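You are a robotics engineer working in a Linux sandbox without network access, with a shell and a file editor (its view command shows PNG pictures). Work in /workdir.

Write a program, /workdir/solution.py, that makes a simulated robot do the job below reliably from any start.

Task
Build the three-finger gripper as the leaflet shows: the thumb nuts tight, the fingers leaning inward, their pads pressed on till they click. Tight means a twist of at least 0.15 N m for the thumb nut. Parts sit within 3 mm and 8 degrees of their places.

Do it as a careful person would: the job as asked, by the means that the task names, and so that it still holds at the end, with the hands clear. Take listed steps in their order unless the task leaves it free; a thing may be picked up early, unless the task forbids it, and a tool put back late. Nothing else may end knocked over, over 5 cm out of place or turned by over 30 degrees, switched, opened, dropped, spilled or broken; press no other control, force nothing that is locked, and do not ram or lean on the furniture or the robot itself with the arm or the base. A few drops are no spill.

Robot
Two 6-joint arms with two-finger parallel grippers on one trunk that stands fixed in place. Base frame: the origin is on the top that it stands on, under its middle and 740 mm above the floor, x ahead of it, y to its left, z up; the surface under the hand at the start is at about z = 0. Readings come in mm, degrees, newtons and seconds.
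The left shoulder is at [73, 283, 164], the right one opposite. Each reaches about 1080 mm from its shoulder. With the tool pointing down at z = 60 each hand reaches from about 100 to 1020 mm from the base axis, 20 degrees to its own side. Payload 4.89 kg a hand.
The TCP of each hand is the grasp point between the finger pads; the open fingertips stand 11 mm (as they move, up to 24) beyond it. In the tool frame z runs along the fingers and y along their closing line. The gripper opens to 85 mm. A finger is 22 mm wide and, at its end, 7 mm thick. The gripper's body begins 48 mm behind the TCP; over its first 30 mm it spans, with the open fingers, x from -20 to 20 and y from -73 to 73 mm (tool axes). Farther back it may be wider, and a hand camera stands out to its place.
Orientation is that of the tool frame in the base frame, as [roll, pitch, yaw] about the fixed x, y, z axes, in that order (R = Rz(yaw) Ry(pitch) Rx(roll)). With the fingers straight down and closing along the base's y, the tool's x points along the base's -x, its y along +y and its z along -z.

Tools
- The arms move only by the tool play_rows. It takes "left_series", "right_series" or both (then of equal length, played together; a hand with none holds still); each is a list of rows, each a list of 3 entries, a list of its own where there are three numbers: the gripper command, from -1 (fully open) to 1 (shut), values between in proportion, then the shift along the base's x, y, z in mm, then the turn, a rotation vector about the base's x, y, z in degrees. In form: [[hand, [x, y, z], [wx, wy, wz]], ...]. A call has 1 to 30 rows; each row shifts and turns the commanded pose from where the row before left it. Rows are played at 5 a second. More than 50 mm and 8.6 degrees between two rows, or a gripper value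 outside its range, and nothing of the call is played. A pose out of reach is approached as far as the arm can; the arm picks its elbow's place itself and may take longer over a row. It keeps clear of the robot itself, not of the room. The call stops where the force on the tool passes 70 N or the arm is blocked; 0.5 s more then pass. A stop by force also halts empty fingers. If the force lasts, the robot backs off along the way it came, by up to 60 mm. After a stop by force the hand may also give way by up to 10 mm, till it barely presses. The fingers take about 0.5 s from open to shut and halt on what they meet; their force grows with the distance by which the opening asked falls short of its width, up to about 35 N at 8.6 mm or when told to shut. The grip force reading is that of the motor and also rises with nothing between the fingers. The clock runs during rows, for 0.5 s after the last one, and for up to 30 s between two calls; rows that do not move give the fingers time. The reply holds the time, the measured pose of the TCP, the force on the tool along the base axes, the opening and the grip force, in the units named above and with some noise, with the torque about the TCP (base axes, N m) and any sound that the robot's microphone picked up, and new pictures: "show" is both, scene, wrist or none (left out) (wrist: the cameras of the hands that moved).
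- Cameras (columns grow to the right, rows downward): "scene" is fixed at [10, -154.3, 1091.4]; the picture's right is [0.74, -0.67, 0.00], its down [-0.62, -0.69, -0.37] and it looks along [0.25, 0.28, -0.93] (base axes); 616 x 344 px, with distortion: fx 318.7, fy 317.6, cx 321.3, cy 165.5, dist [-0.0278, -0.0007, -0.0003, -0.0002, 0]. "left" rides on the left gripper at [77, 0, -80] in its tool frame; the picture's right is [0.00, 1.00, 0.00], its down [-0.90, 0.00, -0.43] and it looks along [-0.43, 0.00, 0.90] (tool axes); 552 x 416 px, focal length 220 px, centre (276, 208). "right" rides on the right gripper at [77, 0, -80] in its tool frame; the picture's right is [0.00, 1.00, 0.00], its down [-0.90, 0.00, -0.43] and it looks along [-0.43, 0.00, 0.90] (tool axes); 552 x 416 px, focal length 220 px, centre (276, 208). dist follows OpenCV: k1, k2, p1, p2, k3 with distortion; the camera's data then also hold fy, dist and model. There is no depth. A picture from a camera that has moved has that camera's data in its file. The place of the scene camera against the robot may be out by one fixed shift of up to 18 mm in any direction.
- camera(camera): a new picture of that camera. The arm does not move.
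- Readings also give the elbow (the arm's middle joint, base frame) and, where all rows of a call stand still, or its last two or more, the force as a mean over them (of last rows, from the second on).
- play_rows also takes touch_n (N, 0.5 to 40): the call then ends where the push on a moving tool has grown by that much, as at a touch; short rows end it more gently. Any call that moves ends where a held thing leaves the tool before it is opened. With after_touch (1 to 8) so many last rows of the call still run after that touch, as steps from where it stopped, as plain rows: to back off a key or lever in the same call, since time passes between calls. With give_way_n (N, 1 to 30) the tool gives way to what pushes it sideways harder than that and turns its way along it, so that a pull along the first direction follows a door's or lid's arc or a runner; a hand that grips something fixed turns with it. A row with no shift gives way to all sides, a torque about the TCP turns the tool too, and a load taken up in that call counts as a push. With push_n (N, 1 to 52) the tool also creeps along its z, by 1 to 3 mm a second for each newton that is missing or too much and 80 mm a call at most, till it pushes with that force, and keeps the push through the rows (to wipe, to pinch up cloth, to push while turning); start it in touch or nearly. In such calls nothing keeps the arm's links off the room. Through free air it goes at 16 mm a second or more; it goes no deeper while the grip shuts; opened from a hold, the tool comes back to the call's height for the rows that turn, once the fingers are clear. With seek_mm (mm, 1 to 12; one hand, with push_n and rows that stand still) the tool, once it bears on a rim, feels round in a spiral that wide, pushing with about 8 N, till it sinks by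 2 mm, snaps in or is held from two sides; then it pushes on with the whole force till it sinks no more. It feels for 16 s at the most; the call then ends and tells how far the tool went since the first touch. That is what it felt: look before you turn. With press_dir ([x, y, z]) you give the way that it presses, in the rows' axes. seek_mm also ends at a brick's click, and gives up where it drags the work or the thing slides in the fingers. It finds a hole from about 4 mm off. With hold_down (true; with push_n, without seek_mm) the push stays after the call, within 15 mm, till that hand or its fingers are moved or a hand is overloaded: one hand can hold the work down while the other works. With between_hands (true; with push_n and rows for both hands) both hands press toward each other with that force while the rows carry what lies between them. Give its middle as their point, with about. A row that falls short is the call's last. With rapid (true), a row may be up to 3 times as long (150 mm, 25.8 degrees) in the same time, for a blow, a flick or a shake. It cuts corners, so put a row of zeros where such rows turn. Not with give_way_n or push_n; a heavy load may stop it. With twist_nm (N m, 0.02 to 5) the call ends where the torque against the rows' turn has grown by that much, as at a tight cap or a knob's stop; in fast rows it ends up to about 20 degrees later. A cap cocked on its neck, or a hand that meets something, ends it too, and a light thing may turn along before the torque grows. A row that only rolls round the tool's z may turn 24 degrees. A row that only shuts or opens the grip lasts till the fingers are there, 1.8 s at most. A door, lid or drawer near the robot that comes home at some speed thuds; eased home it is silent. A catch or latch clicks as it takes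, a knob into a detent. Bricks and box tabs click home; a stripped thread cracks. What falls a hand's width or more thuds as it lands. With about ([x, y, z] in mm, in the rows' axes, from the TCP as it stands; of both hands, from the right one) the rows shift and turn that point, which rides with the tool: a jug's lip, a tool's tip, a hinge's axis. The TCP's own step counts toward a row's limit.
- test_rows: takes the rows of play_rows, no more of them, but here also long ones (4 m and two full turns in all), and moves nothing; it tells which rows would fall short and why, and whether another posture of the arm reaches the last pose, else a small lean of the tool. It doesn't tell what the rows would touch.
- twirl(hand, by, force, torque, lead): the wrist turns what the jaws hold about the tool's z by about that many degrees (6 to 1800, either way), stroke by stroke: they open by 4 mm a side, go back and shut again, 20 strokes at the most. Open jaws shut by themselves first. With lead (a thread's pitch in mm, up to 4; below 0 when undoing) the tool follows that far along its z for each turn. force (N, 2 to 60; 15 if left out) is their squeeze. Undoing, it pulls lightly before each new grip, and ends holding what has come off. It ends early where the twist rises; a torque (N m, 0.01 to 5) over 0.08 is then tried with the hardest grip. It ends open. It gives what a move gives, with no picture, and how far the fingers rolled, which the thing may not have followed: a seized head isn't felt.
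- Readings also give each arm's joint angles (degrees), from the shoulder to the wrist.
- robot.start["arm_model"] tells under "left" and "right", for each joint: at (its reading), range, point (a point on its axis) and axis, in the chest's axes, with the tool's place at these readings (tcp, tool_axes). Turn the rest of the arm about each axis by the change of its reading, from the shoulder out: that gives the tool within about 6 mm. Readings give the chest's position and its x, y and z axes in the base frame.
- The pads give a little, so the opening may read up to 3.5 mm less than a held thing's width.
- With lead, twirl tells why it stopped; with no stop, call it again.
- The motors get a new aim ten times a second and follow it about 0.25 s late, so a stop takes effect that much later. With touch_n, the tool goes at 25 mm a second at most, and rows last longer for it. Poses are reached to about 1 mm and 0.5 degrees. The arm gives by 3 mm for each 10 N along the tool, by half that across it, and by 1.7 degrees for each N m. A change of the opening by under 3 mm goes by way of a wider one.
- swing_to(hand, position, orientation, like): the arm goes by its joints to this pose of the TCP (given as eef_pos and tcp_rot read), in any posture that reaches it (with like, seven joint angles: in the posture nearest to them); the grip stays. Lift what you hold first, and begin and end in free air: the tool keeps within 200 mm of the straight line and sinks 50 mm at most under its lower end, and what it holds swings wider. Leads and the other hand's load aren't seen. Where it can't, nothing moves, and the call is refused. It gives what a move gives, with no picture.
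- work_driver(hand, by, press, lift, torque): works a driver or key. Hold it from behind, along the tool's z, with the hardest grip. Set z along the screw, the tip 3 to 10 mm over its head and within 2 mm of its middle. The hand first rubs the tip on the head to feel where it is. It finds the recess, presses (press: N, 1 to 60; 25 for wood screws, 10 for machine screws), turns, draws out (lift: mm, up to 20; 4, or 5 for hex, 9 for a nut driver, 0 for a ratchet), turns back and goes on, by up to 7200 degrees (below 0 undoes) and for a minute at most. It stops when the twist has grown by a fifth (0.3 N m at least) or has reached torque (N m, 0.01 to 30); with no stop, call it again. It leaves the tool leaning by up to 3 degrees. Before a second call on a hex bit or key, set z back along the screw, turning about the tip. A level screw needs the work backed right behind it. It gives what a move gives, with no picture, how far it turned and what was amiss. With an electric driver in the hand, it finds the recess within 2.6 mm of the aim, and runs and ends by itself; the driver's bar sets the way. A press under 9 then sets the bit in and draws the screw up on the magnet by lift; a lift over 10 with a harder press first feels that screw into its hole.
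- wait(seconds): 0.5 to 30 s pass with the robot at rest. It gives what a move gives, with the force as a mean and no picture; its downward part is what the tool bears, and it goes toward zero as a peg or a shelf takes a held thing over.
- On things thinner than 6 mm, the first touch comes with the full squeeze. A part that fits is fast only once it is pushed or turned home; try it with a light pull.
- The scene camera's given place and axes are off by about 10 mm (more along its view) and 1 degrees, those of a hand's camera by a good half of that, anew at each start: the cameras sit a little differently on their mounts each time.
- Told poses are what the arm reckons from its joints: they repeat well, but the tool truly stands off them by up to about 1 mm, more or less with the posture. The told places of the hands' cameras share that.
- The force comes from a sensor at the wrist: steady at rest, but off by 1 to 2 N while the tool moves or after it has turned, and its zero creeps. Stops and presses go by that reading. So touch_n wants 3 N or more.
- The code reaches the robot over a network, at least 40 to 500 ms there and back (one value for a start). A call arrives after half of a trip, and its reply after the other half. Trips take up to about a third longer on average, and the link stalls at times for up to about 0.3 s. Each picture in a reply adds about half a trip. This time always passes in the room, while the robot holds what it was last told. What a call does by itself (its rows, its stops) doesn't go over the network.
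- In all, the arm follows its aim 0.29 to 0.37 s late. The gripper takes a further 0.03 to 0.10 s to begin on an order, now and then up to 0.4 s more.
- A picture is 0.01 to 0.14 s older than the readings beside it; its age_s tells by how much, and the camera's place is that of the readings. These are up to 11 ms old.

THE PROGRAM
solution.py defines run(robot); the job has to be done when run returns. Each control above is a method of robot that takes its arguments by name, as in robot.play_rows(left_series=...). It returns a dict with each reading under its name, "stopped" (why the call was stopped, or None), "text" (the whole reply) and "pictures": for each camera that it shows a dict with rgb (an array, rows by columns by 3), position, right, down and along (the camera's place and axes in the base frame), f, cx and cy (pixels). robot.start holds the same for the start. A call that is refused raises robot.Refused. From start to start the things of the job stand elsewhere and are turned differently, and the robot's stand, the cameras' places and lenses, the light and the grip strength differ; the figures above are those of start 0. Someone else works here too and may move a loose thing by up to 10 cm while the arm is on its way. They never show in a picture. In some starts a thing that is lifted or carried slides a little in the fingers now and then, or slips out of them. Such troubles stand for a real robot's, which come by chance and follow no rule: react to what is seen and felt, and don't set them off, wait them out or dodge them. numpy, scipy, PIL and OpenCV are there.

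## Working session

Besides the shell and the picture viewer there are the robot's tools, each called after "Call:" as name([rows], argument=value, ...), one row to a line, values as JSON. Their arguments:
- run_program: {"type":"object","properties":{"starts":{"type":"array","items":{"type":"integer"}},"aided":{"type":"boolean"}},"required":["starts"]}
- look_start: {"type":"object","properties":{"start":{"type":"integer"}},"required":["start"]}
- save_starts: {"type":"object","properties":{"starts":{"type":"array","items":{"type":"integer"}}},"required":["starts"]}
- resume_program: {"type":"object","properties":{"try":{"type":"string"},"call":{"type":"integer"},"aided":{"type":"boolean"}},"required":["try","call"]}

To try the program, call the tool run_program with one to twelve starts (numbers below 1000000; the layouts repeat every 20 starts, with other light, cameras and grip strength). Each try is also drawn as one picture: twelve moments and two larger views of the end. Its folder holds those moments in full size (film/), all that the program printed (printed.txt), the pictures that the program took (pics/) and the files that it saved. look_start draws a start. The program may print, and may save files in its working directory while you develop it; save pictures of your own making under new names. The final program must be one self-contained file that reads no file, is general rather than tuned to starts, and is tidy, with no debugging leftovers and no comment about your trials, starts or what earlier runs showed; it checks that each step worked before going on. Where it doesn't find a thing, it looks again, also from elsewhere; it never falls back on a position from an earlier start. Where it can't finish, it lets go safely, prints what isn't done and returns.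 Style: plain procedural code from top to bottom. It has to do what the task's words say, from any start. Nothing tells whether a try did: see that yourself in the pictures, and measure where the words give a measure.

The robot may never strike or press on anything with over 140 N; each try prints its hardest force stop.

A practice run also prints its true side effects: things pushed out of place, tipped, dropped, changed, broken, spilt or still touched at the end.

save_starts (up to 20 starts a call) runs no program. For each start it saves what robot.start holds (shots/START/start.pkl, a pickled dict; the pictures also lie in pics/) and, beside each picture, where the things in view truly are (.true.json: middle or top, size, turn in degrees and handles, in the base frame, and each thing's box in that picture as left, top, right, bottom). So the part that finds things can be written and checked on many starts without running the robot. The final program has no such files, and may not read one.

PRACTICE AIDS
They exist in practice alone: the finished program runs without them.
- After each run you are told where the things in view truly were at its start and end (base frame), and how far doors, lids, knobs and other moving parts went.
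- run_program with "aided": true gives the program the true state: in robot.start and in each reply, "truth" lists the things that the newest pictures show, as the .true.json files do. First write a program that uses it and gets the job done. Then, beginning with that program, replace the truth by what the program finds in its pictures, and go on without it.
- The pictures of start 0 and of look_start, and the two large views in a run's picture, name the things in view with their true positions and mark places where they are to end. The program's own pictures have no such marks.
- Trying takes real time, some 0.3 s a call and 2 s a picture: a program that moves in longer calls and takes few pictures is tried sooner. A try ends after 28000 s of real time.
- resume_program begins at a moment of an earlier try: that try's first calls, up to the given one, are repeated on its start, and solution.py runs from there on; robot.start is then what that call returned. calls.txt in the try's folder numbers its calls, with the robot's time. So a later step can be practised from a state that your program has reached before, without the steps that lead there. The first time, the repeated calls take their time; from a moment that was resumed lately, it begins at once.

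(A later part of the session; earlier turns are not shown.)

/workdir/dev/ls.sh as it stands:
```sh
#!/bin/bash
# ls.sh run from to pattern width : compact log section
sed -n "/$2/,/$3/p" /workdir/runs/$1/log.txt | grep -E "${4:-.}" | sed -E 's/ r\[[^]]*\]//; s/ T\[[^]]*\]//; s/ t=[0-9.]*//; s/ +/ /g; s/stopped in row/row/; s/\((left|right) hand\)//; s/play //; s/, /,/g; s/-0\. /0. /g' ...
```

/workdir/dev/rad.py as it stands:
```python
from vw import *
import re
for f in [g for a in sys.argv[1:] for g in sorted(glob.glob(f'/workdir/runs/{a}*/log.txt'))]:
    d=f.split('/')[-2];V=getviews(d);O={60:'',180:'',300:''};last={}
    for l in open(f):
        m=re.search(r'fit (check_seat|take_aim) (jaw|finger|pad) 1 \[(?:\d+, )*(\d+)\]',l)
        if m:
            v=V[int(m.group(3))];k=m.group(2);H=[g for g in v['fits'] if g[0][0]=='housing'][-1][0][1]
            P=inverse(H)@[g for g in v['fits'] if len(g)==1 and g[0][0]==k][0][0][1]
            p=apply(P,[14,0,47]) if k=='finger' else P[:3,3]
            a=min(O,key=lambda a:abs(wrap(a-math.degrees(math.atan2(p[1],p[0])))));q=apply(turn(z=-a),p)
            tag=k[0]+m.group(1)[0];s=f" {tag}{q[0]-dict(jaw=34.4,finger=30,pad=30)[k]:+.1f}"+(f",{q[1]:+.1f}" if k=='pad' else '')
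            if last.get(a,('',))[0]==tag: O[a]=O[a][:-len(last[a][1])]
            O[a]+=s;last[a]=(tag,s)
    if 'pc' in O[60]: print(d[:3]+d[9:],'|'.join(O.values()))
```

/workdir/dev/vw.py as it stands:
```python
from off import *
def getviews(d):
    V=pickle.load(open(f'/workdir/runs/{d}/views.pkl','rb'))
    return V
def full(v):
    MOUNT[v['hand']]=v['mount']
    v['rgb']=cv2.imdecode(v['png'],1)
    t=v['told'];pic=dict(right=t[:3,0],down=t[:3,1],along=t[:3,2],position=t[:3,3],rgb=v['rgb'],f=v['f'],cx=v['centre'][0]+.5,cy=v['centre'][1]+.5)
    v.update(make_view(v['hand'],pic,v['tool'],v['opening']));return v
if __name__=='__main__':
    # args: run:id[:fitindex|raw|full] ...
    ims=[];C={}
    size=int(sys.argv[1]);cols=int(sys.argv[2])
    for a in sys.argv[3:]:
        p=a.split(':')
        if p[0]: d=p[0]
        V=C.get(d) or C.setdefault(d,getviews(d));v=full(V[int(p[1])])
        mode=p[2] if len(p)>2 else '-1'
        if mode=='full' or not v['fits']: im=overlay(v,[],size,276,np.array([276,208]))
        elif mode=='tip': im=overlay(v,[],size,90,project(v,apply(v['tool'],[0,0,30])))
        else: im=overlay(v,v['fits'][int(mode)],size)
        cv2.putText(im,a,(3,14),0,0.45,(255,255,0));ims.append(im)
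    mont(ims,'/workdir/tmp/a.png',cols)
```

Call:
run_program(starts=[0,3,7,12,14,15,16,17,19], aided=true)

```text
start 0: the program ran to its end; ended at 1681 s after 911 calls; force stops 0; side effects: none; picture: runs/024_start0/film.png
truly, at the start (base frame, mm): gripper housing middle [265.0, -2.0, 35.0], turned 138.0 degrees; cylinder liner middle [303.0, 157.0, 14.0], turned -131.0 degrees; piston middle [282.0, 289.0, 26.0], turned -153.0 degrees; wedge cone middle [200.0, 358.0, 12.0], turned 100.0 degrees; cover plate middle [301.0, -177.0, 10.0], turned 80.0 degrees; sliding jaw middle [133.0, 138.0, 16.0], turned 176.0 degrees; gripper finger middle [344.0, 255.0, 26.0], turned -86.0 degrees; sliding jaw middle [152.0, 286.0, 16.0], turned 62.0 degrees; gripper finger middle [101.0, 0.0, 26.0], turned 41.0 degrees; sliding jaw middle [374.0, 150.0, 16.0], turned 98.0 degrees; gripper finger middle [78.0, 256.0, 26.0], turned -122.0 degrees; thumb nut middle [418.0, -86.0, 9.0], turned 128.0 degrees; finger pad middle [167.0, -139.0, 10.0], turned -147.0 degrees; thumb nut middle [338.0, -370.0, 9.0], turned -53.0 degrees; finger pad middle [388.0, -278.0, 10.0], turned 141.0 degrees; thumb nut middle [392.0, -219.0, 9.0], turned -122.0 degrees
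truly, at the end (base frame, mm): gripper housing middle [269.0, -4.0, 35.0], turned 140.0 degrees; piston middle [279.0, -17.0, 38.0], turned 168.0 degrees; wedge cone middle [279.0, -17.0, 52.0], turned 6.0 degrees; cover plate middle [273.0, -25.0, 62.0], turned 140.0 degrees; sliding jaw middle [245.0, -10.0, 56.0], turned -100.0 degrees; gripper finger middle [292.0, -52.0, 85.0], turned 20.0 degrees; gripper finger middle [242.0, -10.0, 85.0], turned -100.0 degrees; gripper finger middle [302.0, 11.0, 85.0], turned 140.0 degrees; thumb nut middle [323.0, -24.0, 66.0], turned 61.0 degrees; finger pad middle [296.0, 4.0, 111.0], turned 150.0 degrees; thumb nut middle [265.0, 25.0, 66.0], turned 33.0 degrees; finger pad middle [289.0, -43.0, 111.0], turned 161.0 degrees; thumb nut middle [252.0, -50.0, 66.0], turned -97.0 degrees; finger pad middle [252.0, -11.0, 111.0], turned -86.0 degrees; parts bin middle [568.0, 470.0, 63.0], turned -90.0 degrees; magnifying glass middle [588.0, -570.0, 9.0], turned -70.0 degrees

start 3: the program ran to its end; ended at 1253 s after 697 calls; force stops 0; side effects: none; picture: runs/024_start3/film.png
truly, at the start (base frame, mm): gripper housing middle [376.0, -71.0, 35.0], turned 87.0 degrees; cylinder liner middle [254.0, 37.0, 14.0], turned -135.0 degrees; piston middle [175.0, -89.0, 26.0], turned -80.0 degrees; wedge cone middle [301.0, 339.0, 12.0], turned 21.0 degrees; cover plate middle [493.0, -267.0, 10.0], turned -156.0 degrees; sliding jaw middle [511.0, -75.0, 16.0], turned -133.0 degrees; gripper finger middle [425.0, 67.0, 26.0], turned 89.0 degrees; sliding jaw middle [466.0, 190.0, 16.0], turned 2.0 degrees; gripper finger middle [362.0, 39.0, 26.0], turned -103.0 degrees; sliding jaw middle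 [332.0, 287.0, 16.0], turned 72.0 degrees; gripper finger middle [458.0, 112.0, 26.0], turned 175.0 degrees; thumb nut middle [440.0, -435.0, 9.0], turned 3.0 degrees; finger pad middle [371.0, -376.0, 10.0], turned -46.0 degrees; thumb nut middle [213.0, -312.0, 9.0], turned 98.0 degrees; finger pad middle [99.0, -172.0, 10.0], turned 178.0 degrees; thumb nut middle [376.0, -279.0, 9.0], turned 30.0 degrees
truly, at the end (base frame, mm): gripper housing middle [379.0, -70.0, 35.0], turned 80.0 degrees; piston middle [374.0, -86.0, 38.0], turned -119.0 degrees; wedge cone middle [374.0, -87.0, 52.0], turned -21.0 degrees; cover plate middle [377.0, -96.0, 62.0], turned -161.0 degrees; sliding jaw middle [408.0, -92.0, 56.0], turned 80.0 degrees; gripper finger middle [411.0, -92.0, 85.0], turned 80.0 degrees; sliding jaw middle [351.0, -112.0, 56.0], turned -40.0 degrees; gripper finger middle [361.0, -49.0, 85.0], turned -161.0 degrees; gripper finger middle [348.0, -116.0, 85.0], turned -40.0 degrees; thumb nut middle [389.0, -127.0, 66.0], turned 84.0 degrees; finger pad middle [402.0, -91.0, 111.0], turned -24.0 degrees; thumb nut middle [330.0, -78.0, 66.0], turned 124.0 degrees; finger pad middle [364.0, -58.0, 111.0], turned 134.0 degrees; thumb nut middle [402.0, -52.0, 66.0], turned 22.0 degrees; finger pad middle [354.0, -109.0, 111.0], turned -142.0 degrees; parts bin middle [668.0, 470.0, 63.0], turned -90.0 degrees

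start 7: the program ran to its end; ended at 1244 s after 754 calls; force stops 0; side effects: none; picture: runs/024_start7/film.png
truly, at the start (base frame, mm): gripper housing middle [327.0, -39.0, 35.0], turned -175.0 degrees; cylinder liner middle [304.0, 72.0, 14.0], turned 54.0 degrees; piston middle [211.0, -195.0, 26.0], turned -73.0 degrees; wedge cone middle [467.0, -85.0, 12.0], turned -89.0 degrees; cover plate middle [390.0, -207.0, 10.0], turned -98.0 degrees; sliding jaw middle [275.0, 361.0, 16.0], turned 47.0 degrees; gripper finger middle [75.0, 161.0, 26.0], turned -13.0 degrees; sliding jaw middle [382.0, 110.0, 16.0], turned 55.0 degrees; gripper finger middle [166.0, -117.0, 26.0], turned 139.0 degrees; sliding jaw middle [426.0, 224.0, 16.0], turned -51.0 degrees; gripper finger middle [358.0, 182.0, 26.0], turned -30.0 degrees; thumb nut middle [118.0, -160.0, 9.0], turned 124.0 degrees; finger pad middle [307.0, -172.0, 10.0], turned 170.0 degrees; thumb nut middle [386.0, -377.0, 9.0], turned 121.0 degrees; finger pad middle [314.0, -131.0, 10.0], turned -157.0 degrees; thumb nut middle [422.0, -459.0, 9.0], turned 168.0 degrees
truly, at the end (base frame, mm): gripper housing middle [330.0, -39.0, 35.0], turned -167.0 degrees; piston middle [345.0, -37.0, 38.0], turned -59.0 degrees; wedge cone middle [345.0, -37.0, 52.0], turned -63.0 degrees; cover plate middle [354.0, -30.0, 62.0], turned -47.0 degrees; gripper finger middle [382.0, -49.0, 85.0], turned 73.0 degrees; sliding jaw middle [380.0, -48.0, 56.0], turned 73.0 degrees; gripper finger middle [318.0, -63.0, 85.0], turned -47.0 degrees; gripper finger middle [337.0, 1.0, 85.0], turned -167.0 degrees; thumb nut middle [379.0, -8.0, 66.0], turned 86.0 degrees; finger pad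 middle [339.0, -8.0, 111.0], turned 154.0 degrees; thumb nut middle [356.0, -80.0, 66.0], turned -157.0 degrees; finger pad middle [326.0, -56.0, 111.0], turned -175.0 degrees; thumb nut middle [304.0, -24.0, 66.0], turned 155.0 degrees; finger pad middle [373.0, -46.0, 111.0], turned -30.0 degrees; parts bin middle [618.0, 470.0, 63.0], turned -90.0 degrees; magnifying glass middle [638.0, -570.0, 9.0], turned -70.0 degrees

start 12: the program ran to its end; ended at 1992 s after 1062 calls; force stops 0; side effects: none; picture: runs/024_start12/film.png
truly, at the start (base frame, mm): gripper housing middle [232.0, 48.0, 35.0], turned -13.0 degrees; cylinder liner middle [260.0, 273.0, 14.0], turned -64.0 degrees; piston middle [373.0, -241.0, 26.0], turned 37.0 degrees; wedge cone middle [593.0, 317.0, 12.0], turned 88.0 degrees; cover plate middle [137.0, -284.0, 10.0], turned 162.0 degrees; sliding jaw middle [363.0, 58.0, 16.0], turned -112.0 degrees; gripper finger middle [258.0, 185.0, 26.0], turned 23.0 degrees; sliding jaw middle [526.0, 88.0, 16.0], turned 143.0 degrees; gripper finger middle [491.0, 2.0, 26.0], turned -53.0 degrees; sliding jaw middle [397.0, 189.0, 16.0], turned 43.0 degrees; gripper finger middle [377.0, 311.0, 26.0], turned 65.0 degrees; thumb nut middle [414.0, -76.0, 9.0], turned 69.0 degrees; finger pad middle [413.0, -128.0, 10.0], turned -65.0 degrees; thumb nut middle [148.0, -75.0, 9.0], turned -15.0 degrees; finger pad middle [481.0, -142.0, 10.0], turned -69.0 degrees; thumb nut middle [529.0, -319.0, 9.0], turned 120.0 degrees
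truly, at the end (base frame, mm): gripper housing middle [229.0, 48.0, 35.0], turned -10.0 degrees; piston middle [215.0, 53.0, 38.0], turned 87.0 degrees; wedge cone middle [215.0, 53.0, 52.0], turned 54.0 degrees; cover plate middle [204.0, 49.0, 61.0], turned 110.0 degrees; sliding jaw middle [190.0, 74.0, 56.0], turned -130.0 degrees; gripper finger middle [208.0, 16.0, 85.0], turned -10.0 degrees; sliding jaw middle [247.0, 65.0, 56.0], turned 110.0 degrees; gripper finger middle [187.0, 77.0, 85.0], turned -130.0 degrees; sliding jaw middle [208.0, 18.0, 56.0], turned -10.0 degrees; gripper finger middle [249.0, 66.0, 85.0], turned 110.0 degrees; thumb nut middle [222.0, 96.0, 66.0], turned 34.0 degrees; finger pad middle [194.0, 71.0, 111.0], turned -45.0 degrees; thumb nut middle [173.0, 38.0, 66.0], turned -53.0 degrees; finger pad middle [240.0, 63.0, 111.0], turned -79.0 degrees; thumb nut middle [248.0, 25.0, 66.0], turned -1.0 degrees; finger pad middle [209.0, 25.0, 111.0], turned -73.0 degrees

start 14: the program ran to its end; ended at 1388 s after 826 calls; force stops 0; side effects: none; picture: runs/024_start14/film.png
truly, at the start (base frame, mm): gripper housing middle [359.0, -176.0, 35.0], turned -89.0 degrees; cylinder liner middle [312.0, -36.0, 14.0], turned -161.0 degrees; piston middle [263.0, 225.0, 26.0], turned -4.0 degrees; wedge cone middle [245.0, -118.0, 12.0], turned -78.0 degrees; cover plate middle [453.0, -374.0, 10.0], turned 36.0 degrees; sliding jaw middle [141.0, -55.0, 16.0], turned -20.0 degrees; gripper finger middle [417.0, 145.0, 26.0], turned -46.0 degrees; sliding jaw middle [383.0, -43.0, 16.0], turned 130.0 degrees; gripper finger middle [399.0, 214.0, 26.0], turned -160.0 degrees; sliding jaw middle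 [473.0, -95.0, 16.0], turned 40.0 degrees; gripper finger middle [584.0, 77.0, 26.0], turned 103.0 degrees; thumb nut middle [193.0, -233.0, 9.0], turned 124.0 degrees; finger pad middle [318.0, -295.0, 10.0], turned -136.0 degrees; thumb nut middle [299.0, -347.0, 9.0], turned 62.0 degrees; finger pad middle [241.0, -519.0, 10.0], turned 33.0 degrees; thumb nut middle [206.0, -276.0, 9.0], turned 161.0 degrees
truly, at the end (base frame, mm): gripper housing middle [369.0, -163.0, 35.0], turned -89.0 degrees; piston middle [371.0, -147.0, 38.0], turned -30.0 degrees; wedge cone middle [371.0, -147.0, 52.0], turned -103.0 degrees; cover plate middle [364.0, -138.0, 62.0], turned 32.0 degrees; sliding jaw middle [387.0, -116.0, 56.0], turned 151.0 degrees; gripper finger middle [331.0, -148.0, 85.0], turned -87.0 degrees; sliding jaw middle [335.0, -148.0, 56.0], turned -89.0 degrees; gripper finger middle [388.0, -113.0, 85.0], turned 151.0 degrees; sliding jaw middle [388.0, -177.0, 56.0], turned 31.0 degrees; gripper finger middle [390.0, -180.0, 85.0], turned 32.0 degrees; thumb nut middle [347.0, -110.0, 66.0], turned 102.0 degrees; finger pad middle [340.0, -147.0, 111.0], turned -164.0 degrees; thumb nut middle [349.0, -186.0, 66.0], turned 129.0 degrees; finger pad middle [385.0, -172.0, 111.0], turned 96.0 degrees; thumb nut middle [414.0, -146.0, 66.0], turned 81.0 degrees; finger pad middle [384.0, -120.0, 111.0], turned 174.0 degrees

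start 15: the program ran to its end; ended at 1270 s after 797 calls; force stops 0; side effects: none; picture: runs/024_start15/film.png
truly, at the start (base frame, mm): gripper housing middle [303.0, -85.0, 35.0], turned 19.0 degrees; cylinder liner middle [255.0, 186.0, 14.0], turned 101.0 degrees; piston middle [314.0, 37.0, 26.0], turned 167.0 degrees; wedge cone middle [514.0, 366.0, 12.0], turned 10.0 degrees; cover plate middle [386.0, -256.0, 10.0], turned -174.0 degrees; sliding jaw middle [397.0, 102.0, 16.0], turned -133.0 degrees; gripper finger middle [404.0, 268.0, 26.0], turned 121.0 degrees; sliding jaw middle [372.0, 32.0, 16.0], turned 104.0 degrees; gripper finger middle [146.0, 219.0, 26.0], turned 152.0 degrees; sliding jaw middle [454.0, 146.0, 16.0], turned -111.0 degrees; gripper finger middle [174.0, 102.0, 26.0], turned 173.0 degrees; thumb nut middle [246.0, -304.0, 9.0], turned 146.0 degrees; finger pad middle [247.0, -215.0, 10.0], turned 77.0 degrees; thumb nut middle [478.0, -68.0, 9.0], turned -151.0 degrees; finger pad middle [514.0, 47.0, 10.0], turned 47.0 degrees; thumb nut middle [453.0, 15.0, 9.0], turned 116.0 degrees
truly, at the end (base frame, mm): gripper housing middle [302.0, -88.0, 35.0], turned 12.0 degrees; piston middle [286.0, -90.0, 38.0], turned 149.0 degrees; wedge cone middle [286.0, -90.0, 52.0], turned -68.0 degrees; cover plate middle [296.0, -93.0, 62.0], turned -107.0 degrees; sliding jaw middle [293.0, -124.0, 56.0], turned 12.0 degrees; gripper finger middle [314.0, -64.0, 85.0], turned 132.0 degrees; sliding jaw middle [252.0, -79.0, 56.0], turned -108.0 degrees; gripper finger middle [294.0, -128.0, 85.0], turned 12.0 degrees; sliding jaw middle [312.0, -66.0, 56.0], turned 132.0 degrees; gripper finger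 middle [249.0, -78.0, 85.0], turned -108.0 degrees; thumb nut middle [276.0, -46.0, 66.0], turned 160.0 degrees; finger pad middle [259.0, -81.0, 111.0], turned 91.0 degrees; thumb nut middle [253.0, -119.0, 66.0], turned -138.0 degrees; finger pad middle [308.0, -70.0, 111.0], turned 19.0 degrees; thumb nut middle [328.0, -103.0, 66.0], turned 67.0 degrees; finger pad middle [292.0, -119.0, 111.0], turned -180.0 degrees

start 16: the program ran to its end; ended at 1377 s after 726 calls; force stops 0; side effects: none; picture: runs/024_start16/film.png
truly, at the start (base frame, mm): gripper housing middle [175.0, 51.0, 35.0], turned -174.0 degrees; cylinder liner middle [444.0, 63.0, 14.0], turned 76.0 degrees; piston middle [131.0, 200.0, 26.0], turned 101.0 degrees; wedge cone middle [392.0, -6.0, 12.0], turned 26.0 degrees; cover plate middle [161.0, -149.0, 10.0], turned 167.0 degrees; sliding jaw middle [347.0, 118.0, 16.0], turned -52.0 degrees; sliding jaw middle [265.0, 216.0, 16.0], turned -140.0 degrees; gripper finger middle [324.0, 258.0, 26.0], turned -123.0 degrees; sliding jaw middle [325.0, 394.0, 16.0], turned 65.0 degrees; gripper finger middle [441.0, 380.0, 26.0], turned -43.0 degrees; thumb nut middle [373.0, -212.0, 9.0], turned 173.0 degrees; finger pad middle [485.0, -180.0, 10.0], turned 117.0 degrees; thumb nut middle [336.0, -439.0, 9.0], turned -95.0 degrees; finger pad middle [176.0, -232.0, 10.0], turned -132.0 degrees; thumb nut middle [391.0, -77.0, 9.0], turned -81.0 degrees; finger pad middle [312.0, -85.0, 10.0], turned 61.0 degrees
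truly, at the end (base frame, mm): gripper housing middle [172.0, 49.0, 35.0], turned -178.0 degrees; wedge cone middle [189.0, 48.0, 52.0], turned 35.0 degrees; cover plate middle [189.0, 37.0, 62.0], turned -178.0 degrees; sliding jaw middle [219.0, 31.0, 56.0], turned 62.0 degrees; gripper finger middle [155.0, 27.0, 85.0], turned -58.0 degrees; gripper finger middle [223.0, 30.0, 85.0], turned 62.0 degrees; gripper finger middle [187.0, 85.0, 85.0], turned -178.0 degrees; thumb nut middle [190.0, 3.0, 66.0], turned -153.0 degrees; finger pad middle [163.0, 32.0, 111.0], turned 146.0 degrees; thumb nut middle [226.0, 70.0, 66.0], turned -30.0 degrees; finger pad middle [187.0, 75.0, 111.0], turned -160.0 degrees; thumb nut middle [150.0, 68.0, 66.0], turned -135.0 degrees; finger pad middle [215.0, 34.0, 111.0], turned 91.0 degrees; parts bin middle [618.0, 520.0, 63.0], turned -90.0 degrees; magnifying glass middle [638.0, -520.0, 9.0], turned -70.0 degrees

start 17: the program ran to its end; ended at 1334 s after 776 calls; force stops 0; side effects: none; picture: runs/024_start17/film.png
truly, at the start (base frame, mm): gripper housing middle [440.0, -49.0, 35.0], turned 156.0 degrees; cylinder liner middle [424.0, 315.0, 14.0], turned -44.0 degrees; piston middle [218.0, -6.0, 26.0], turned -5.0 degrees; wedge cone middle [368.0, 132.0, 12.0], turned 150.0 degrees; cover plate middle [225.0, -248.0, 10.0], turned 168.0 degrees; sliding jaw middle [295.0, -30.0, 16.0], turned -80.0 degrees; gripper finger middle [369.0, 213.0, 26.0], turned -39.0 degrees; sliding jaw middle [417.0, 96.0, 16.0], turned 173.0 degrees; gripper finger middle [255.0, 120.0, 26.0], turned -37.0 degrees; sliding jaw middle [229.0, 55.0, 16.0], turned 123.0 degrees; gripper finger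 middle [300.0, 196.0, 26.0], turned 5.0 degrees; thumb nut middle [453.0, -262.0, 9.0], turned 119.0 degrees; finger pad middle [377.0, -317.0, 10.0], turned 20.0 degrees; thumb nut middle [391.0, -225.0, 9.0], turned 157.0 degrees; finger pad middle [282.0, -121.0, 10.0], turned 46.0 degrees; thumb nut middle [164.0, 42.0, 9.0], turned -79.0 degrees
truly, at the end (base frame, mm): gripper housing middle [439.0, -51.0, 35.0], turned 151.0 degrees; piston middle [453.0, -61.0, 38.0], turned -34.0 degrees; wedge cone middle [452.0, -60.0, 52.0], turned -178.0 degrees; cover plate middle [446.0, -70.0, 62.0], turned 151.0 degrees; sliding jaw middle [468.0, -30.0, 56.0], turned 151.0 degrees; gripper finger middle [414.0, -61.0, 85.0], turned -89.0 degrees; gripper finger middle [470.0, -27.0, 85.0], turned 151.0 degrees; sliding jaw middle [470.0, -90.0, 56.0], turned 31.0 degrees; gripper finger middle [472.0, -94.0, 85.0], turned 31.0 degrees; thumb nut middle [496.0, -60.0, 66.0], turned 92.0 degrees; finger pad middle [466.0, -35.0, 111.0], turned 83.0 degrees; thumb nut middle [429.0, -23.0, 66.0], turned 100.0 degrees; finger pad middle [467.0, -86.0, 111.0], turned 48.0 degrees; thumb nut middle [430.0, -99.0, 66.0], turned -163.0 degrees; finger pad middle [424.0, -61.0, 111.0], turned 25.0 degrees; parts bin middle [668.0, 570.0, 63.0], turned -90.0 degrees

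start 19: the program ran to its end; ended at 1524 s after 711 calls; force stops 0; side effects: none; picture: runs/024_start19/film.png
truly, at the start (base frame, mm): gripper housing middle [219.0, -54.0, 35.0], turned 44.0 degrees; cylinder liner middle [187.0, 84.0, 14.0], turned 12.0 degrees; piston middle [542.0, 343.0, 26.0], turned -160.0 degrees; wedge cone middle [354.0, -9.0, 12.0], turned 108.0 degrees; cover plate middle [617.0, -307.0, 10.0], turned -104.0 degrees; sliding jaw middle [480.0, 358.0, 16.0], turned -105.0 degrees; gripper finger middle [462.0, 272.0, 26.0], turned 124.0 degrees; sliding jaw middle [443.0, 17.0, 16.0], turned -60.0 degrees; gripper finger middle [289.0, 172.0, 26.0], turned -50.0 degrees; sliding jaw middle [213.0, 224.0, 16.0], turned 127.0 degrees; gripper finger middle [257.0, 286.0, 26.0], turned -57.0 degrees; thumb nut middle [468.0, -42.0, 9.0], turned 3.0 degrees; finger pad middle [281.0, -311.0, 10.0], turned -47.0 degrees; thumb nut middle [460.0, -341.0, 9.0], turned -129.0 degrees; finger pad middle [261.0, -437.0, 10.0], turned -179.0 degrees; thumb nut middle [249.0, -178.0, 9.0], turned -99.0 degrees
truly, at the end (base frame, mm): gripper housing middle [217.0, -51.0, 35.0], turned 43.0 degrees; piston middle [203.0, -60.0, 38.0], turned 92.0 degrees; wedge cone middle [204.0, -60.0, 52.0], turned 89.0 degrees; cover plate middle [215.0, -58.0, 62.0], turned -77.0 degrees; gripper finger middle [230.0, -88.0, 85.0], turned 43.0 degrees; gripper finger middle [215.0, -24.0, 85.0], turned 163.0 degrees; gripper finger middle [167.0, -69.0, 85.0], turned -77.0 degrees; thumb nut middle [174.0, -28.0, 66.0], turned -67.0 degrees; finger pad middle [223.0, -81.0, 111.0], turned -34.0 degrees; thumb nut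 middle [191.0, -102.0, 66.0], turned -112.0 degrees; finger pad middle [213.0, -32.0, 111.0], turned -46.0 degrees; thumb nut middle [247.0, -51.0, 66.0], turned -49.0 degrees; finger pad middle [177.0, -67.0, 111.0], turned 49.0 degrees; magnifying glass middle [688.0, -570.0, 9.0], turned -70.0 degrees
```

```bash
cd /workdir; python3 dev/st.py 024; python3 dev/rad.py 024; ls runs/024_start0 runs/024_start0/film | head -40
```

```text
024_start0|linL h-0.8 P0|pisL|conL~|conL|jawL (2.8,0.4,15) !fingers|jawL|jawL~|jawL DROP[397, 57, 111]|jawL i-11 s-6 s0|jawL|plaR i-12 s-11 s1|nutR h1.8|nutR|nutR|finR h-1.5 i-13 s-13 s0|finR h1.3 i-13 s-13 s0|finL~|finL p-0.0,-0/0.47 h-5.1 (-3.4,-0.8,3) !fingers|finL i-12 s-7 s0 seat0.5|padL h1.1 i1|padR|padR i-9 i-9 i-9 i-9 i-9 i-9 i-9 i-9 i-9 i-9 i-9 i-9 i-9 i-9 !in|padL p0.2,0/0.49 i1 seat0.37

024_start12|linL i-18 s-18 s-11 (1.4,-1.6,-22) !fingers|linR i-18 s-18 s-5 P0|pisR h-1.2|conL|jawL h0.6|jawL h-0.8 i-11 s-6 s0|jawL DROP[531, 96, 110]|jawL~90>0|jawR i-12 s-11 s0|plaR~|plaL i-12 s-12 s-7 i-16 s-16 s1|nutR|nutR DROP[529, -319, 102]|nutR !nut|nutR|nutR p0.4,-0/0.46 i-6 s-6 s6 !stud STRAY103/0.49|nutL~171>180|nutR~180>90|nutL~90>53|nutR~53>0 !was|nutR~90>53|nutR~53>0|nutR !was|nutR~90>0|nutR|finR h0.9 i-11 s-6 s0|finL|finL~ !was|finL|padR h0.6|padR i1|padR h0.8

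024_start14|linR i-17 s-17 s-5 i-17 s-17 s-8 i-16 s-16 s-11 i-16 s-16 s-12 (0.8,-2.2,-20) !fingers|linL P-0|pisL|conR|jawR h-1.2 i-11 s-6 s0|jawR i-11 s-7 s0|jawR|plaR p0.4,-8/0.71 i-12 s-12 s0|nutR~|nutL|nutR~|nutL|nutR h0.6|finL i-13 s-13 s0|finL i-11 s-5 s0|finL seat0.54|padL h0.9 i-6 i1|padR i-7 i1|padR~|padL h-1.3 i-8 i1

024_start15|linL i-18 s-17 s-4 i-17 s-17 s-4 i-17 s-16 s-3 i-17 s-16 s-4 (0.0,-0.8,-8) !fingers|linL i-18 s-18 s-5 P-0|pisL|conL|jawL h1.2|jawR h-1.6|jawL|plaR h-1.0|nutR~|nutL|nutR h-1.2|nutL|finL|finL~|finL h-0.8 i-12 s-11 s0|finL|padR i1|padR h0.7|padL !was|padL

024_start16|linL P0|pisL|conR|jawL|jawL h-1.1 i-11 s-6 s0|jawL i-10 s-7 s0|plaR i-12 s-12 s-6|nutR h1.2|nutR|nutR|finL|finL~|finL i-12 s-11 s0|finL h-0.6 i-13 s-13 s0|padR~|padL i-7|padR i-6|padR

024_start17|linL !liner|linL P0|pisR|conL|jawR|jawL i-11 s-6 s0|jawL h0.8|plaR p0.3,-7/0.86 i-12 s-12 s1|nutR|nutR|nutL h1.1 i-7 s-2|finL h-0.9 i-12 s-11 s0|finL i-13 s-13 s0|finL~74>0 !was|finL|padR p-1.5,0/0.76 h0.8 i-8 i1|padR p-1.5,-0/0.71 h-0.9 i-6 i-7 i-7 i-7 i-7 i-8 i1|padR

024_start19|linL P-0|pisL h1.1|conR h1.2|jawL i-10 s-7 s0|jawL|jawL|plaR h-0.7 i-12 s-12 s1|nutR|nutR h0.8 i-5 s0|nutR h-0.7|finL i-13 s-13 s0|finL~|finL h0.6 i-13 s-13 s0|finL~|finL|padL|padR|padL h-1.4

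024_start3|linL i1 P0|pisR|conL p0.6,-0/0.49|jawR i-11 s-6 s0|jawL h3.3 (-1.8,3.0,-5) !fingers|jawL h1.5|jawR h-1.4 (2.1,2.5,-34) !fingers|jawL h1.5 i-2|plaR i-12 s-12 s0|nutR|nutR~|nutL|nutR|finL i-13 s-8 s0|finL|finL seat0.48|padR h1.4|padR i1|padR i1

024_start7|linL P-0|pisR|conR|jawL|jawL~|jawL|jawL h0.8 i-11 s-6 s0|plaR i-12 s-12 s1|nutR|nutR !was|nutR|nutR h-0.9|finL i-13 s-13 s0|finL i-13 s-13 s0|finL|padR|padR|padR~|padL
0240  jc-0.1 jt+0.6 fc+0.3 ft+0.2 pc-1.5,+0.0| jc-3.2 jt+0.4 fc+0.4 ft+0.2 pc-1.7,-0.8| jc-0.2 jt+0.4 fc-0.6 ft-2.6 pc-4.8,+0.9
02412  jc+0.3 jt+0.4 fc-3.3 ft-2.7 pc-3.2,-0.6| jc-3.2 jt-1.5 fc+0.8 ft+0.5 pc-2.5,+0.3| jc-0.3 jt-0.7 fc+0.7 ft+0.3 pc-3.1,+0.3
02414  jc+0.5 jt+0.3 fc-0.1 ft+0.4 pc-0.2,+0.3| jc+0.5 jt+0.2 fc-2.7 ft-1.9 pc-0.7,-0.5| jc+0.3 jt-0.4 fc+0.8 ft+0.7 pc-1.4,-0.3
02415  jc-0.1 jt+0.6 fc+0.1 ft+1.2 pc-1.4,+0.5| jc-0.5 jt+0.4 fc+0.4 ft+0.6 pc-0.4,+0.4| jc+0.1 jt-0.3 fc+0.8 ft+0.7 pc-1.1,-1.2
02416  jc-0.5 jt+0.5 fc+0.3 ft+0.3 pc-2.4,+0.3| jc-2.1 jt+0.5 fc-2.9 ft-2.6 pc-0.2,-0.4| jc+0.5 jt+0.7 fc+0.4 ft+0.7 pc-0.6,+0.6
02417  jc+0.5 jt+0.3 fc+0.1 ft+1.0 pc-0.7,-0.1| jc-1.3 jt+0.7 fc+0.0 ft+0.4 pc-2.0,-0.0| jc+0.0 jt-0.0 fc+0.8 ft+0.7 pc-0.4,+0.0
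02419  jc-1.0 jt+0.3 fc-0.3 ft+0.2 pc-0.9,-0.5| jc-0.5 jt+0.8 fc+0.1 ft+0.5 pc-2.0,-0.3| jc-0.5 jt-1.2 fc+0.7 ft+0.7 pc-2.6,+0.0
0243  jc-1.1 jt+0.1 fc-0.4 ft+0.4 pc-0.7,-0.6| jc-0.3 jt+0.1 fc+0.3 ft-0.0 pc-0.1,-0.4| jc-0.9 jt-1.4 fc+0.8 ft+0.8 pc-2.2,+0.3
0247  jc-0.1 jt+0.5 fc+0.4 ft+0.9 pc-0.3,+0.5| jc+0.1 jt+0.9 fc+0.5 ft+1.0 pc-1.9,-0.2| jc-0.9 jt-1.1 fc-1.7 ft+0.7 pc-2.7,-0.7
runs/024_start0:
calls.txt
film
film.png
log.txt
pics
printed.txt
solution.py
states.pkl
views.pkl

runs/024_start0/film:
00_0s.png
01_48s.png
02_86s.png
03_182s.png
04_253s.png
05_390s.png
06_552s.png
07_810s.png
08_950s.png
09_1173s.png
10_1376s.png
11_1681s.png
```

```bash
cd /workdir; python3 dev/rad.py 021; python3 dev/rad.py 019; dev/ls.sh 024_start12 11finger 12finger '.' 165 | tail -22; dev/ls.sh 024_start12 15pad 16pad '.' 165 | tail -20
```

```text
02113  jc-0.5 jt+0.8 fc-0.0 ft+0.3 pc-1.6,+0.2| jc-1.1 jt-3.1 fc-1.6 ft-3.4 pc-4.7,+0.0| jc-1.7 jt-1.3 fc-0.3 ft-0.2 pc-1.0,+0.2
02118  jc-0.6 jt+0.6 fc+0.1 ft+0.2 pc-2.6,+0.8| jc+0.4 jt-0.5 fc-2.0 ft-2.0 pc-3.0,+0.4| jc-0.7 jt-1.4 fc+0.6 ft+0.2 pc-2.2,+0.4
0218  jc+0.5 jt+0.6 fc+0.4 ft+0.5 pc-0.8,-0.0| jc-0.5 jt-1.2 fc-0.8 ft-1.5 pc-1.0,+0.4| jc-0.5 jt-0.3 fc+0.3 ft-0.0 pc-0.5,+0.7
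0191  jc+0.7 jt+0.4 fc+0.6 ft+0.6 pc-2.5,+0.4| jc-0.3 jt-1.1 fc-0.2 ft-0.9 pc-0.8,+0.3| jc+0.2 jt-0.5 fc+0.0 ft-0.2 pc-2.0,-0.0
01910  jc-0.0 jt+0.3 fc+0.1 ft+0.8 pc+0.3,+0.7| jc+0.4 jt+0.5 fc+0.5 ft+0.6 pc+0.4,-0.6| jc-2.1 jt-0.4 fc+0.7 ft+0.6 pc+0.5,+0.1
0192  jc-3.2 jt-0.2 fc-0.3 ft-0.0 pc-2.3,-0.2| jc+0.6 jt-1.2 fc-1.6 ft-1.2 pc-4.5,+0.1| jc-1.5 jt-1.9 fc-1.4 ft-1.9 pc-4.7,-0.1
0194  jc-1.0 jt-0.8 fc+0.2 ft+0.6 pc-0.3,-0.2| jc-0.5 jt+0.9 fc+0.5 ft+0.1 pc-1.6,+0.2| jc+0.1 jt+0.8 fc+0.6 ft+0.4
0195  jc-0.3 jt-0.8 fc-0.4 ft-0.6 pc-3.6,+0.3| jc-1.6 jt+0.4 fc-1.0 ft-0.6 pc-1.0,+0.3| jc+0.0 jt-2.3 fc-2.3 ft-3.1 pc-3.5,+0.6
0196  jc-0.0 jt+0.6 fc+0.2 ft+0.6 pc-2.6,+0.0| jc+0.2 jt+0.5 fc-1.1 ft-0.7 pc-3.3,+0.8| jc-0.4 jt-0.8 fc+0.6 ft+0.2 pc-1.4,+0.2
0198  jc+0.2 jt+0.6 fc+0.5 ft+0.8 pc-0.4,+0.7| jc+0.4 jt-0.7 fc+0.1 ft-0.5 pc-1.1,-0.4| jc-0.2 jt-0.2 fc+0.6
0199  jc+0.3 jt+0.8 fc+0.3 ft+0.4 pc-2.0,-0.0| jc+0.5 jt-0.7 fc-0.2 ft-0.6 pc-3.6,-0.6| jc-0.1 jt-0.9 fc-1.1 ft+0.8 pc-1.9,+0.3
 fit follow_housing housing 11 [134] [ 0.1 -0.14 0. 0. 0. 0.25] 0.64
 fit take_aim jaw 1 [133,134] [-0.18 0.42 0. 0. 0. -0.13] 0.66
 #908 right 2 p[182.6,80.1,105.1] F[0.6,-1.8,0.7] w17.9 f40.5
 #909 right 4 p[181.9,79.6,105.0] F[0.9,-1.4,0.6] w17.9 f39.4
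 #910 right 4 p[182.1,79.1,104.7] F[1.0,-1.4,0.0] w17.9 f40.0
 #911 right 4 p[182.8,79.8,105.0] F[1.1,-1.9,0.3] w17.9 f39.8
 #912 right 4 p[182.4,79.6,104.8] F[0.9,-1.8,0.4] w17.9 f39.4
 #913 right 10 {'touch_n': 4} p[182.7,79.4,99.3] F[0.4,0.0,-0.8] w17.9 f39.2 row 5 : TOUCH
 INSERT finger [ -0.17 0.15 -11.3 0.2 0.1 0.31]
 #914 right 2 {'push_n': 7} p[182.7,79.4,93.7] F[-0.2,0.3,-0.2] w17.9 f40.4
 SEEK finger [-0.17 0.15 -5.7 0.2 0.1 0.31]
 #915 right 2 {'push_n': 10,'seek_mm': 2.5} p[183.5,79.6,88.0] F[-5.7,0.4,8.4] w17.9 f39.8 the right tool went since the first touch: [0.8,-0.1,0.0]
 SEEK finger [-0.66 0.81 0. 0.2 0.3 1.31]
 #916 right 9 {'touch_n': 4} p[183.5,79.6,88.1] F[-0.5,-1.0,3.6] w17.9 f39.5 row 5 : TOUCH
 SPREAD finger 0.0 row 5 : the force on the tool changed by as much as was asked; the commanded pose now lies on the row's line,as far along as the tool got
 #917 right 2 p[183.5,79.5,88.0] F[0.2,0.0,0.1] w25.3 f0.0
 #918 right 5 p[183.9,79.4,155.1] F[0.5,0.1,0.1] w25.3 f0.1
 #919 pic 135 right
 fit follow_housing housing 11 [135] [-2.19 2.11 0. 0. 0. 0.02] 0.63
 fit check_seat finger 1 [135] [ 2.94 -1.65 0. 0. 0. 0.42] 0.71
 SEATED finger 3.37 0.71
==== 12finger call 919 wall 1440
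 HAND held_pose pad 160 [ 0.47 0.27 0. 0. 0. 0. ] 0.49
 fit follow_housing housing 15 [160] [-0.34 -0.43 0. 0. 0. 0.05] 0.67
 fit take_aim finger 1 [160] [ 0.39 -0.21 0. 0.16 0.02 1. ] 0.73
 #1027 right 2 p[208.7,22.7,153.7] F[-0.4,1.2,-0.6] w16.8 f39.4
 #1028 pic 161 right
 HAND held_pose pad 161 [ 0.24 0.15 0. 0. 0. 0. ] 0.68
 fit follow_housing housing 15 [161] [ 0.15 0.33 0. 0. 0. -0.05] 0.67
 fit take_aim finger 1 [160,161] [ 0.36 -0.45 0. 0.09 -0.2 0.96] 0.74
 #1029 right 2 p[208.7,22.2,144.4] F[-0.3,1.0,-0.2] w16.8 f39.7
 #1030 right 8 {'touch_n': 4} p[208.3,23.4,131.0] F[-0.9,0.1,0.5] w16.8 f40.0 heard: snap row 8 : TOUCH
 INSERT pad [-0.94 0.58 1.2 -0.4 -0.3 -0.08]
 #1031 right 4 {'touch_n': 4} p[207.8,21.4,131.2] F[-0.7,3.0,0.6] w16.8 f39.8
 SPREAD pad 2.1 None
 #1032 right 2 p[207.7,21.0,130.9] F[0.1,0.2,-0.2] w23.2 f0.1
 #1033 right 5 p[208.1,20.9,201.2] F[-0.1,0.5,-1.1] w23.2 f0.1
 #1034 pic 162 right
 fit follow_housing housing 15 [162] [-0.14 0.03 0. 0. 0. 0.08] 0.6
 fit check_seat pad 1 [162] [0.69 2.39 0. 0. 0. 0. ] 0.83
 SEATED pad 2.49 0.83
==== 16pad call 1034 wall 1584
```

```bash
cd /workdir; dev/ls.sh 024_start15 1liner 2piston '#|INS|SEEK|HAND|fit' 150 | grep -v test | sed -n '8,34p'; dev/ls.sh 024_start12 9nut 11finger 'JOB|confirm|PRINT|HAND|SEARCH|pic|==' 100 | head -56 | tr '\n' ';' | sed 's/ #[0-9]* pic//g; s/ right//g'
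```

```text
 #81 left 2 p[254.8,185.7,42.2] F[-0.1,-0.2,0.7] w43.2 f40.8
 #82 pic 18 left
 HAND pick_up liner 18 [ 0.06 0.04 0. 0. 0. 0. ] 0.66
 #83 left 5 p[254.3,186.0,112.3] F[-0.9,-0.3,-1.0] w43.2 f39.9
 #85 left 10 p[286.9,-88.0,133.9] F[-0.8,0.1,-1.2] w43.2 f41.0
 #86 pic 19 left
 HAND held_pose liner 19 [-0.08 -0.22 0. 0. 0. 0. ] 0.66
 fit follow_housing housing 1 [19] [-0.45 -0.18 0. 0. 0. 0.13] 0.78
 #87 left 2 p[288.2,-88.3,106.8] F[-0.6,0.3,-1.1] w43.2 f41.2
 #88 pic 20 left
 HAND held_pose liner 20 [ 0.28 0.35 0. 0. 0. 0. ] 0.65
 fit follow_housing housing 1 [20] [ 0.07 0.12 0. 0. 0. -0.29] 0.79
 #89 left 2 p[288.4,-89.5,97.6] F[-0.5,-0.3,-1.3] w43.2 f40.8
 #90 left 4 p[286.4,-88.6,96.9] F[-0.6,0.2,-0.8] w43.2 f40.5
 #91 left 4 p[288.5,-88.6,97.5] F[-0.2,-0.2,-0.8] w43.2 f40.7
 #92 left 4 p[286.7,-89.4,97.0] F[-0.6,0.0,-0.7] w43.2 f40.5
 #93 left 4 p[287.9,-88.7,97.2] F[-0.4,-0.1,-1.2] w43.2 f40.8
 #94 left 4 p[287.9,-88.7,97.5] F[-0.7,0.3,-0.8] w43.2 f40.1
 #95 left 10 {'touch_n': 4} p[287.7,-88.7,93.4] F[-0.3,0.0,-1.2] w42.8 f39.8 row 4 : TOUCH
 INSERT liner [ -0.04 0.36 -17.7 0.2 0.2 0.08]
 #96 left 2 {'push_n': 7} p[287.5,-89.1,92.7] F[-2.4,1.8,8.3] w42.8 f39.2
 SEEK liner [ -0.15 -0.07 -17. -0.1 0. 0.08]
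 #97 left 2 {'push_n': 10,'seek_mm': 2.5} p[287.1,-87.7,79.4] F[0.1,-0.5,0.7] w42.8 f39.2 the left tool went since the first touch: [-0.5,1.5,-13.2] r
 SEEK liner [ 1.07 0.71 -3.7 1.6 0.11 0.88]
 #98 left 2 p[286.9,-87.5,84.3] F[-0.6,0.2,-1.3] w42.8 f39.4
 #99 left 2 p[287.1,-88.6,105.7] F[-0.1,-0.1,-0.9] w42.8 f39.2
 #100 pic 21 left
==== 9nut call 441 wall 717; JOB nut True [ 528. -317. 0. 0. 0. 0.] [479. 12. 4. 0. 0.] lean 0 0 w 20.4 36.4; 81; confirm nut 1 [ 0.51 -1.34 0. 0. 0. 0. ] 0.84; fit confirm nut 1 [81] [0. -0.02 0. 0. 0. 0. ] 0.85; 82; confirm nut 2 [-0.35 -0.05 0. 0. 0. 0. ] 0.78; fit confirm nut 1 [81,82] [0.14 0.02 0. 0. 0. 0. ] 0.8; 83; HAND pick_up nut 83 [-0.03 0.39 0. 0. 0. 0. ] 0.81;PRINT Trying again: row 5 : the held thing left the tool.; 84; 85; SEARCH pad [ 414. -126. 0. 0. 0. 0.] 0.58; pad [ 481. -141. 0. 0. 0. 0.] 0.56; nut [ 535. -367. 0. ; JOB nut True [ 535. -367. 0. 0. 0. -0.] [478. 6. 10. 0. 0.] lean 0 0 w 20.4 36.4; 86; confirm nut 1 [-2.49 0.41 0. 0. 0. 0. ] 0.73; fit confirm nut 1 [86] [-0.01 0. 0. 0. 0. 0. ] 0.76; 87; confirm nut 2 [-2.06 0.61 0. 0. 0. 0. ] 0.58; fit confirm nut 1 [86,87] [ 1.68 -0.55 0. 0. 0. 0. ] 0.57;PRINT Trying again: the fingers did not close on the nut.; 88; 89; SEARCH pad [ 481. -141. 0. 0. 0. 0.] 0.56; piston [ 657. -441. 18. 56. 77. -56.] 0.41; nut [ 534. -; JOB nut True [147. -75. 0. 0. 0. 0.] [356. 76. 6. 0. 0.] lean 0 0 w 20.4 36.4; 90; confirm nut 1 [0.83 0.44 0. 0. 0. 0. ] 0.9; fit confirm nut 1 [90] [ 0.01 -0.01 0. 0. 0. 0. ] 0.93; 91; confirm nut 2 [0.14 0.07 0. 0. 0. 0. ] 0.84; fit confirm nut 1 [90,91] [-0.09 -0.02 0. 0. 0. 0. ] 0.85; 92; HAND pick_up nut 92 [ 0.15 0.23 0. 0. 0. 0. ] 0.8; 93; HAND held_pose nut 93 [-0.12 0.09 0. 0. 0. 0. ] 0.76; 94; HAND held_pose nut 94 [ 0.27 0.13 0. 0. 0. 0. ] 0.79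; 95;==== 10nut call 572 wall 917; JOB nut True [ 534. -367. 0. 0. 0. 0.] [477. 6. 10. 0. 0.] lean 0 0 w 20.4 36.4; 96; confirm nut 1 [-2.67 0.48 0. 0. 0. 0. ] 0.71; fit confirm nut 1 [96] [-0.01 0.01 0. 0. 0. 0. ] 0.76; 97; confirm nut 2 [-1.59 0.08 0. 0. 0. 0. ] 0.6; fit confirm nut 1 [96,97] [ 1.5 -0.13 0. 0. 0. 0. ] 0.62; 98; HAND pick_up nut 98 [ 0.43 0.14 0. 0. 0. 0. ] 0.46; 99; HAND held_pose nut 99 [-0.23 -0.22 0. 0. 0. 0. ] 0.56; 100; HAND held_pose nut 100 [-0.01 -0.38 0. 0. 0. 0. ] 0.62;PRINT Trying again: the nut came off its stud.; 101; 102;
```

```bash
cd /workdir/dev; python3 vw.py 300 4 024_start12:86 :87 :98 :99:0 024_start15:20:0 :20:1 :21:0 :21:1; cd ..;  dev/ls.sh 024_start0 16pad end 'INS|HAND|fit take|pic' 100 | sed -n '4,16p'
```

```text
 HAND pick_up pad 128 [-0.22 -0.23 0. 0. 0. 0. ] 0.66
 #768 pic 129 right
 HAND held_pose pad 129 [0. -0.34 0. 0. 0. 0. ] 0.6
 fit take_aim finger 1 [129] [-1.36 -0.9 0. -0.68 -0.03 -0.03] 0.62
 #770 pic 130 right
 HAND held_pose pad 130 [ 0.55 -0.17 0. 0. 0. 0. ] 0.64
 fit take_aim finger 1 [129,130] [-1.54 -1.29 0. -1.08 -0.07 -0.17] 0.65
 INSERT pad [-0.59 0.02 -8.7 0.1 -0.1 -0.05]
 #778 pic 131 right
 HAND held_pose pad 131 [ 0.56 -0.37 0. 0. 0. 0. ] 0.63
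 fit take_aim finger 1 [131] [-0.45 0.13 0. -0.68 0.22 0.05] 0.59
 INSERT pad [ 0.04 0.11 -8.9 0.1 0. 0.04]
 #783 pic 132 right
```

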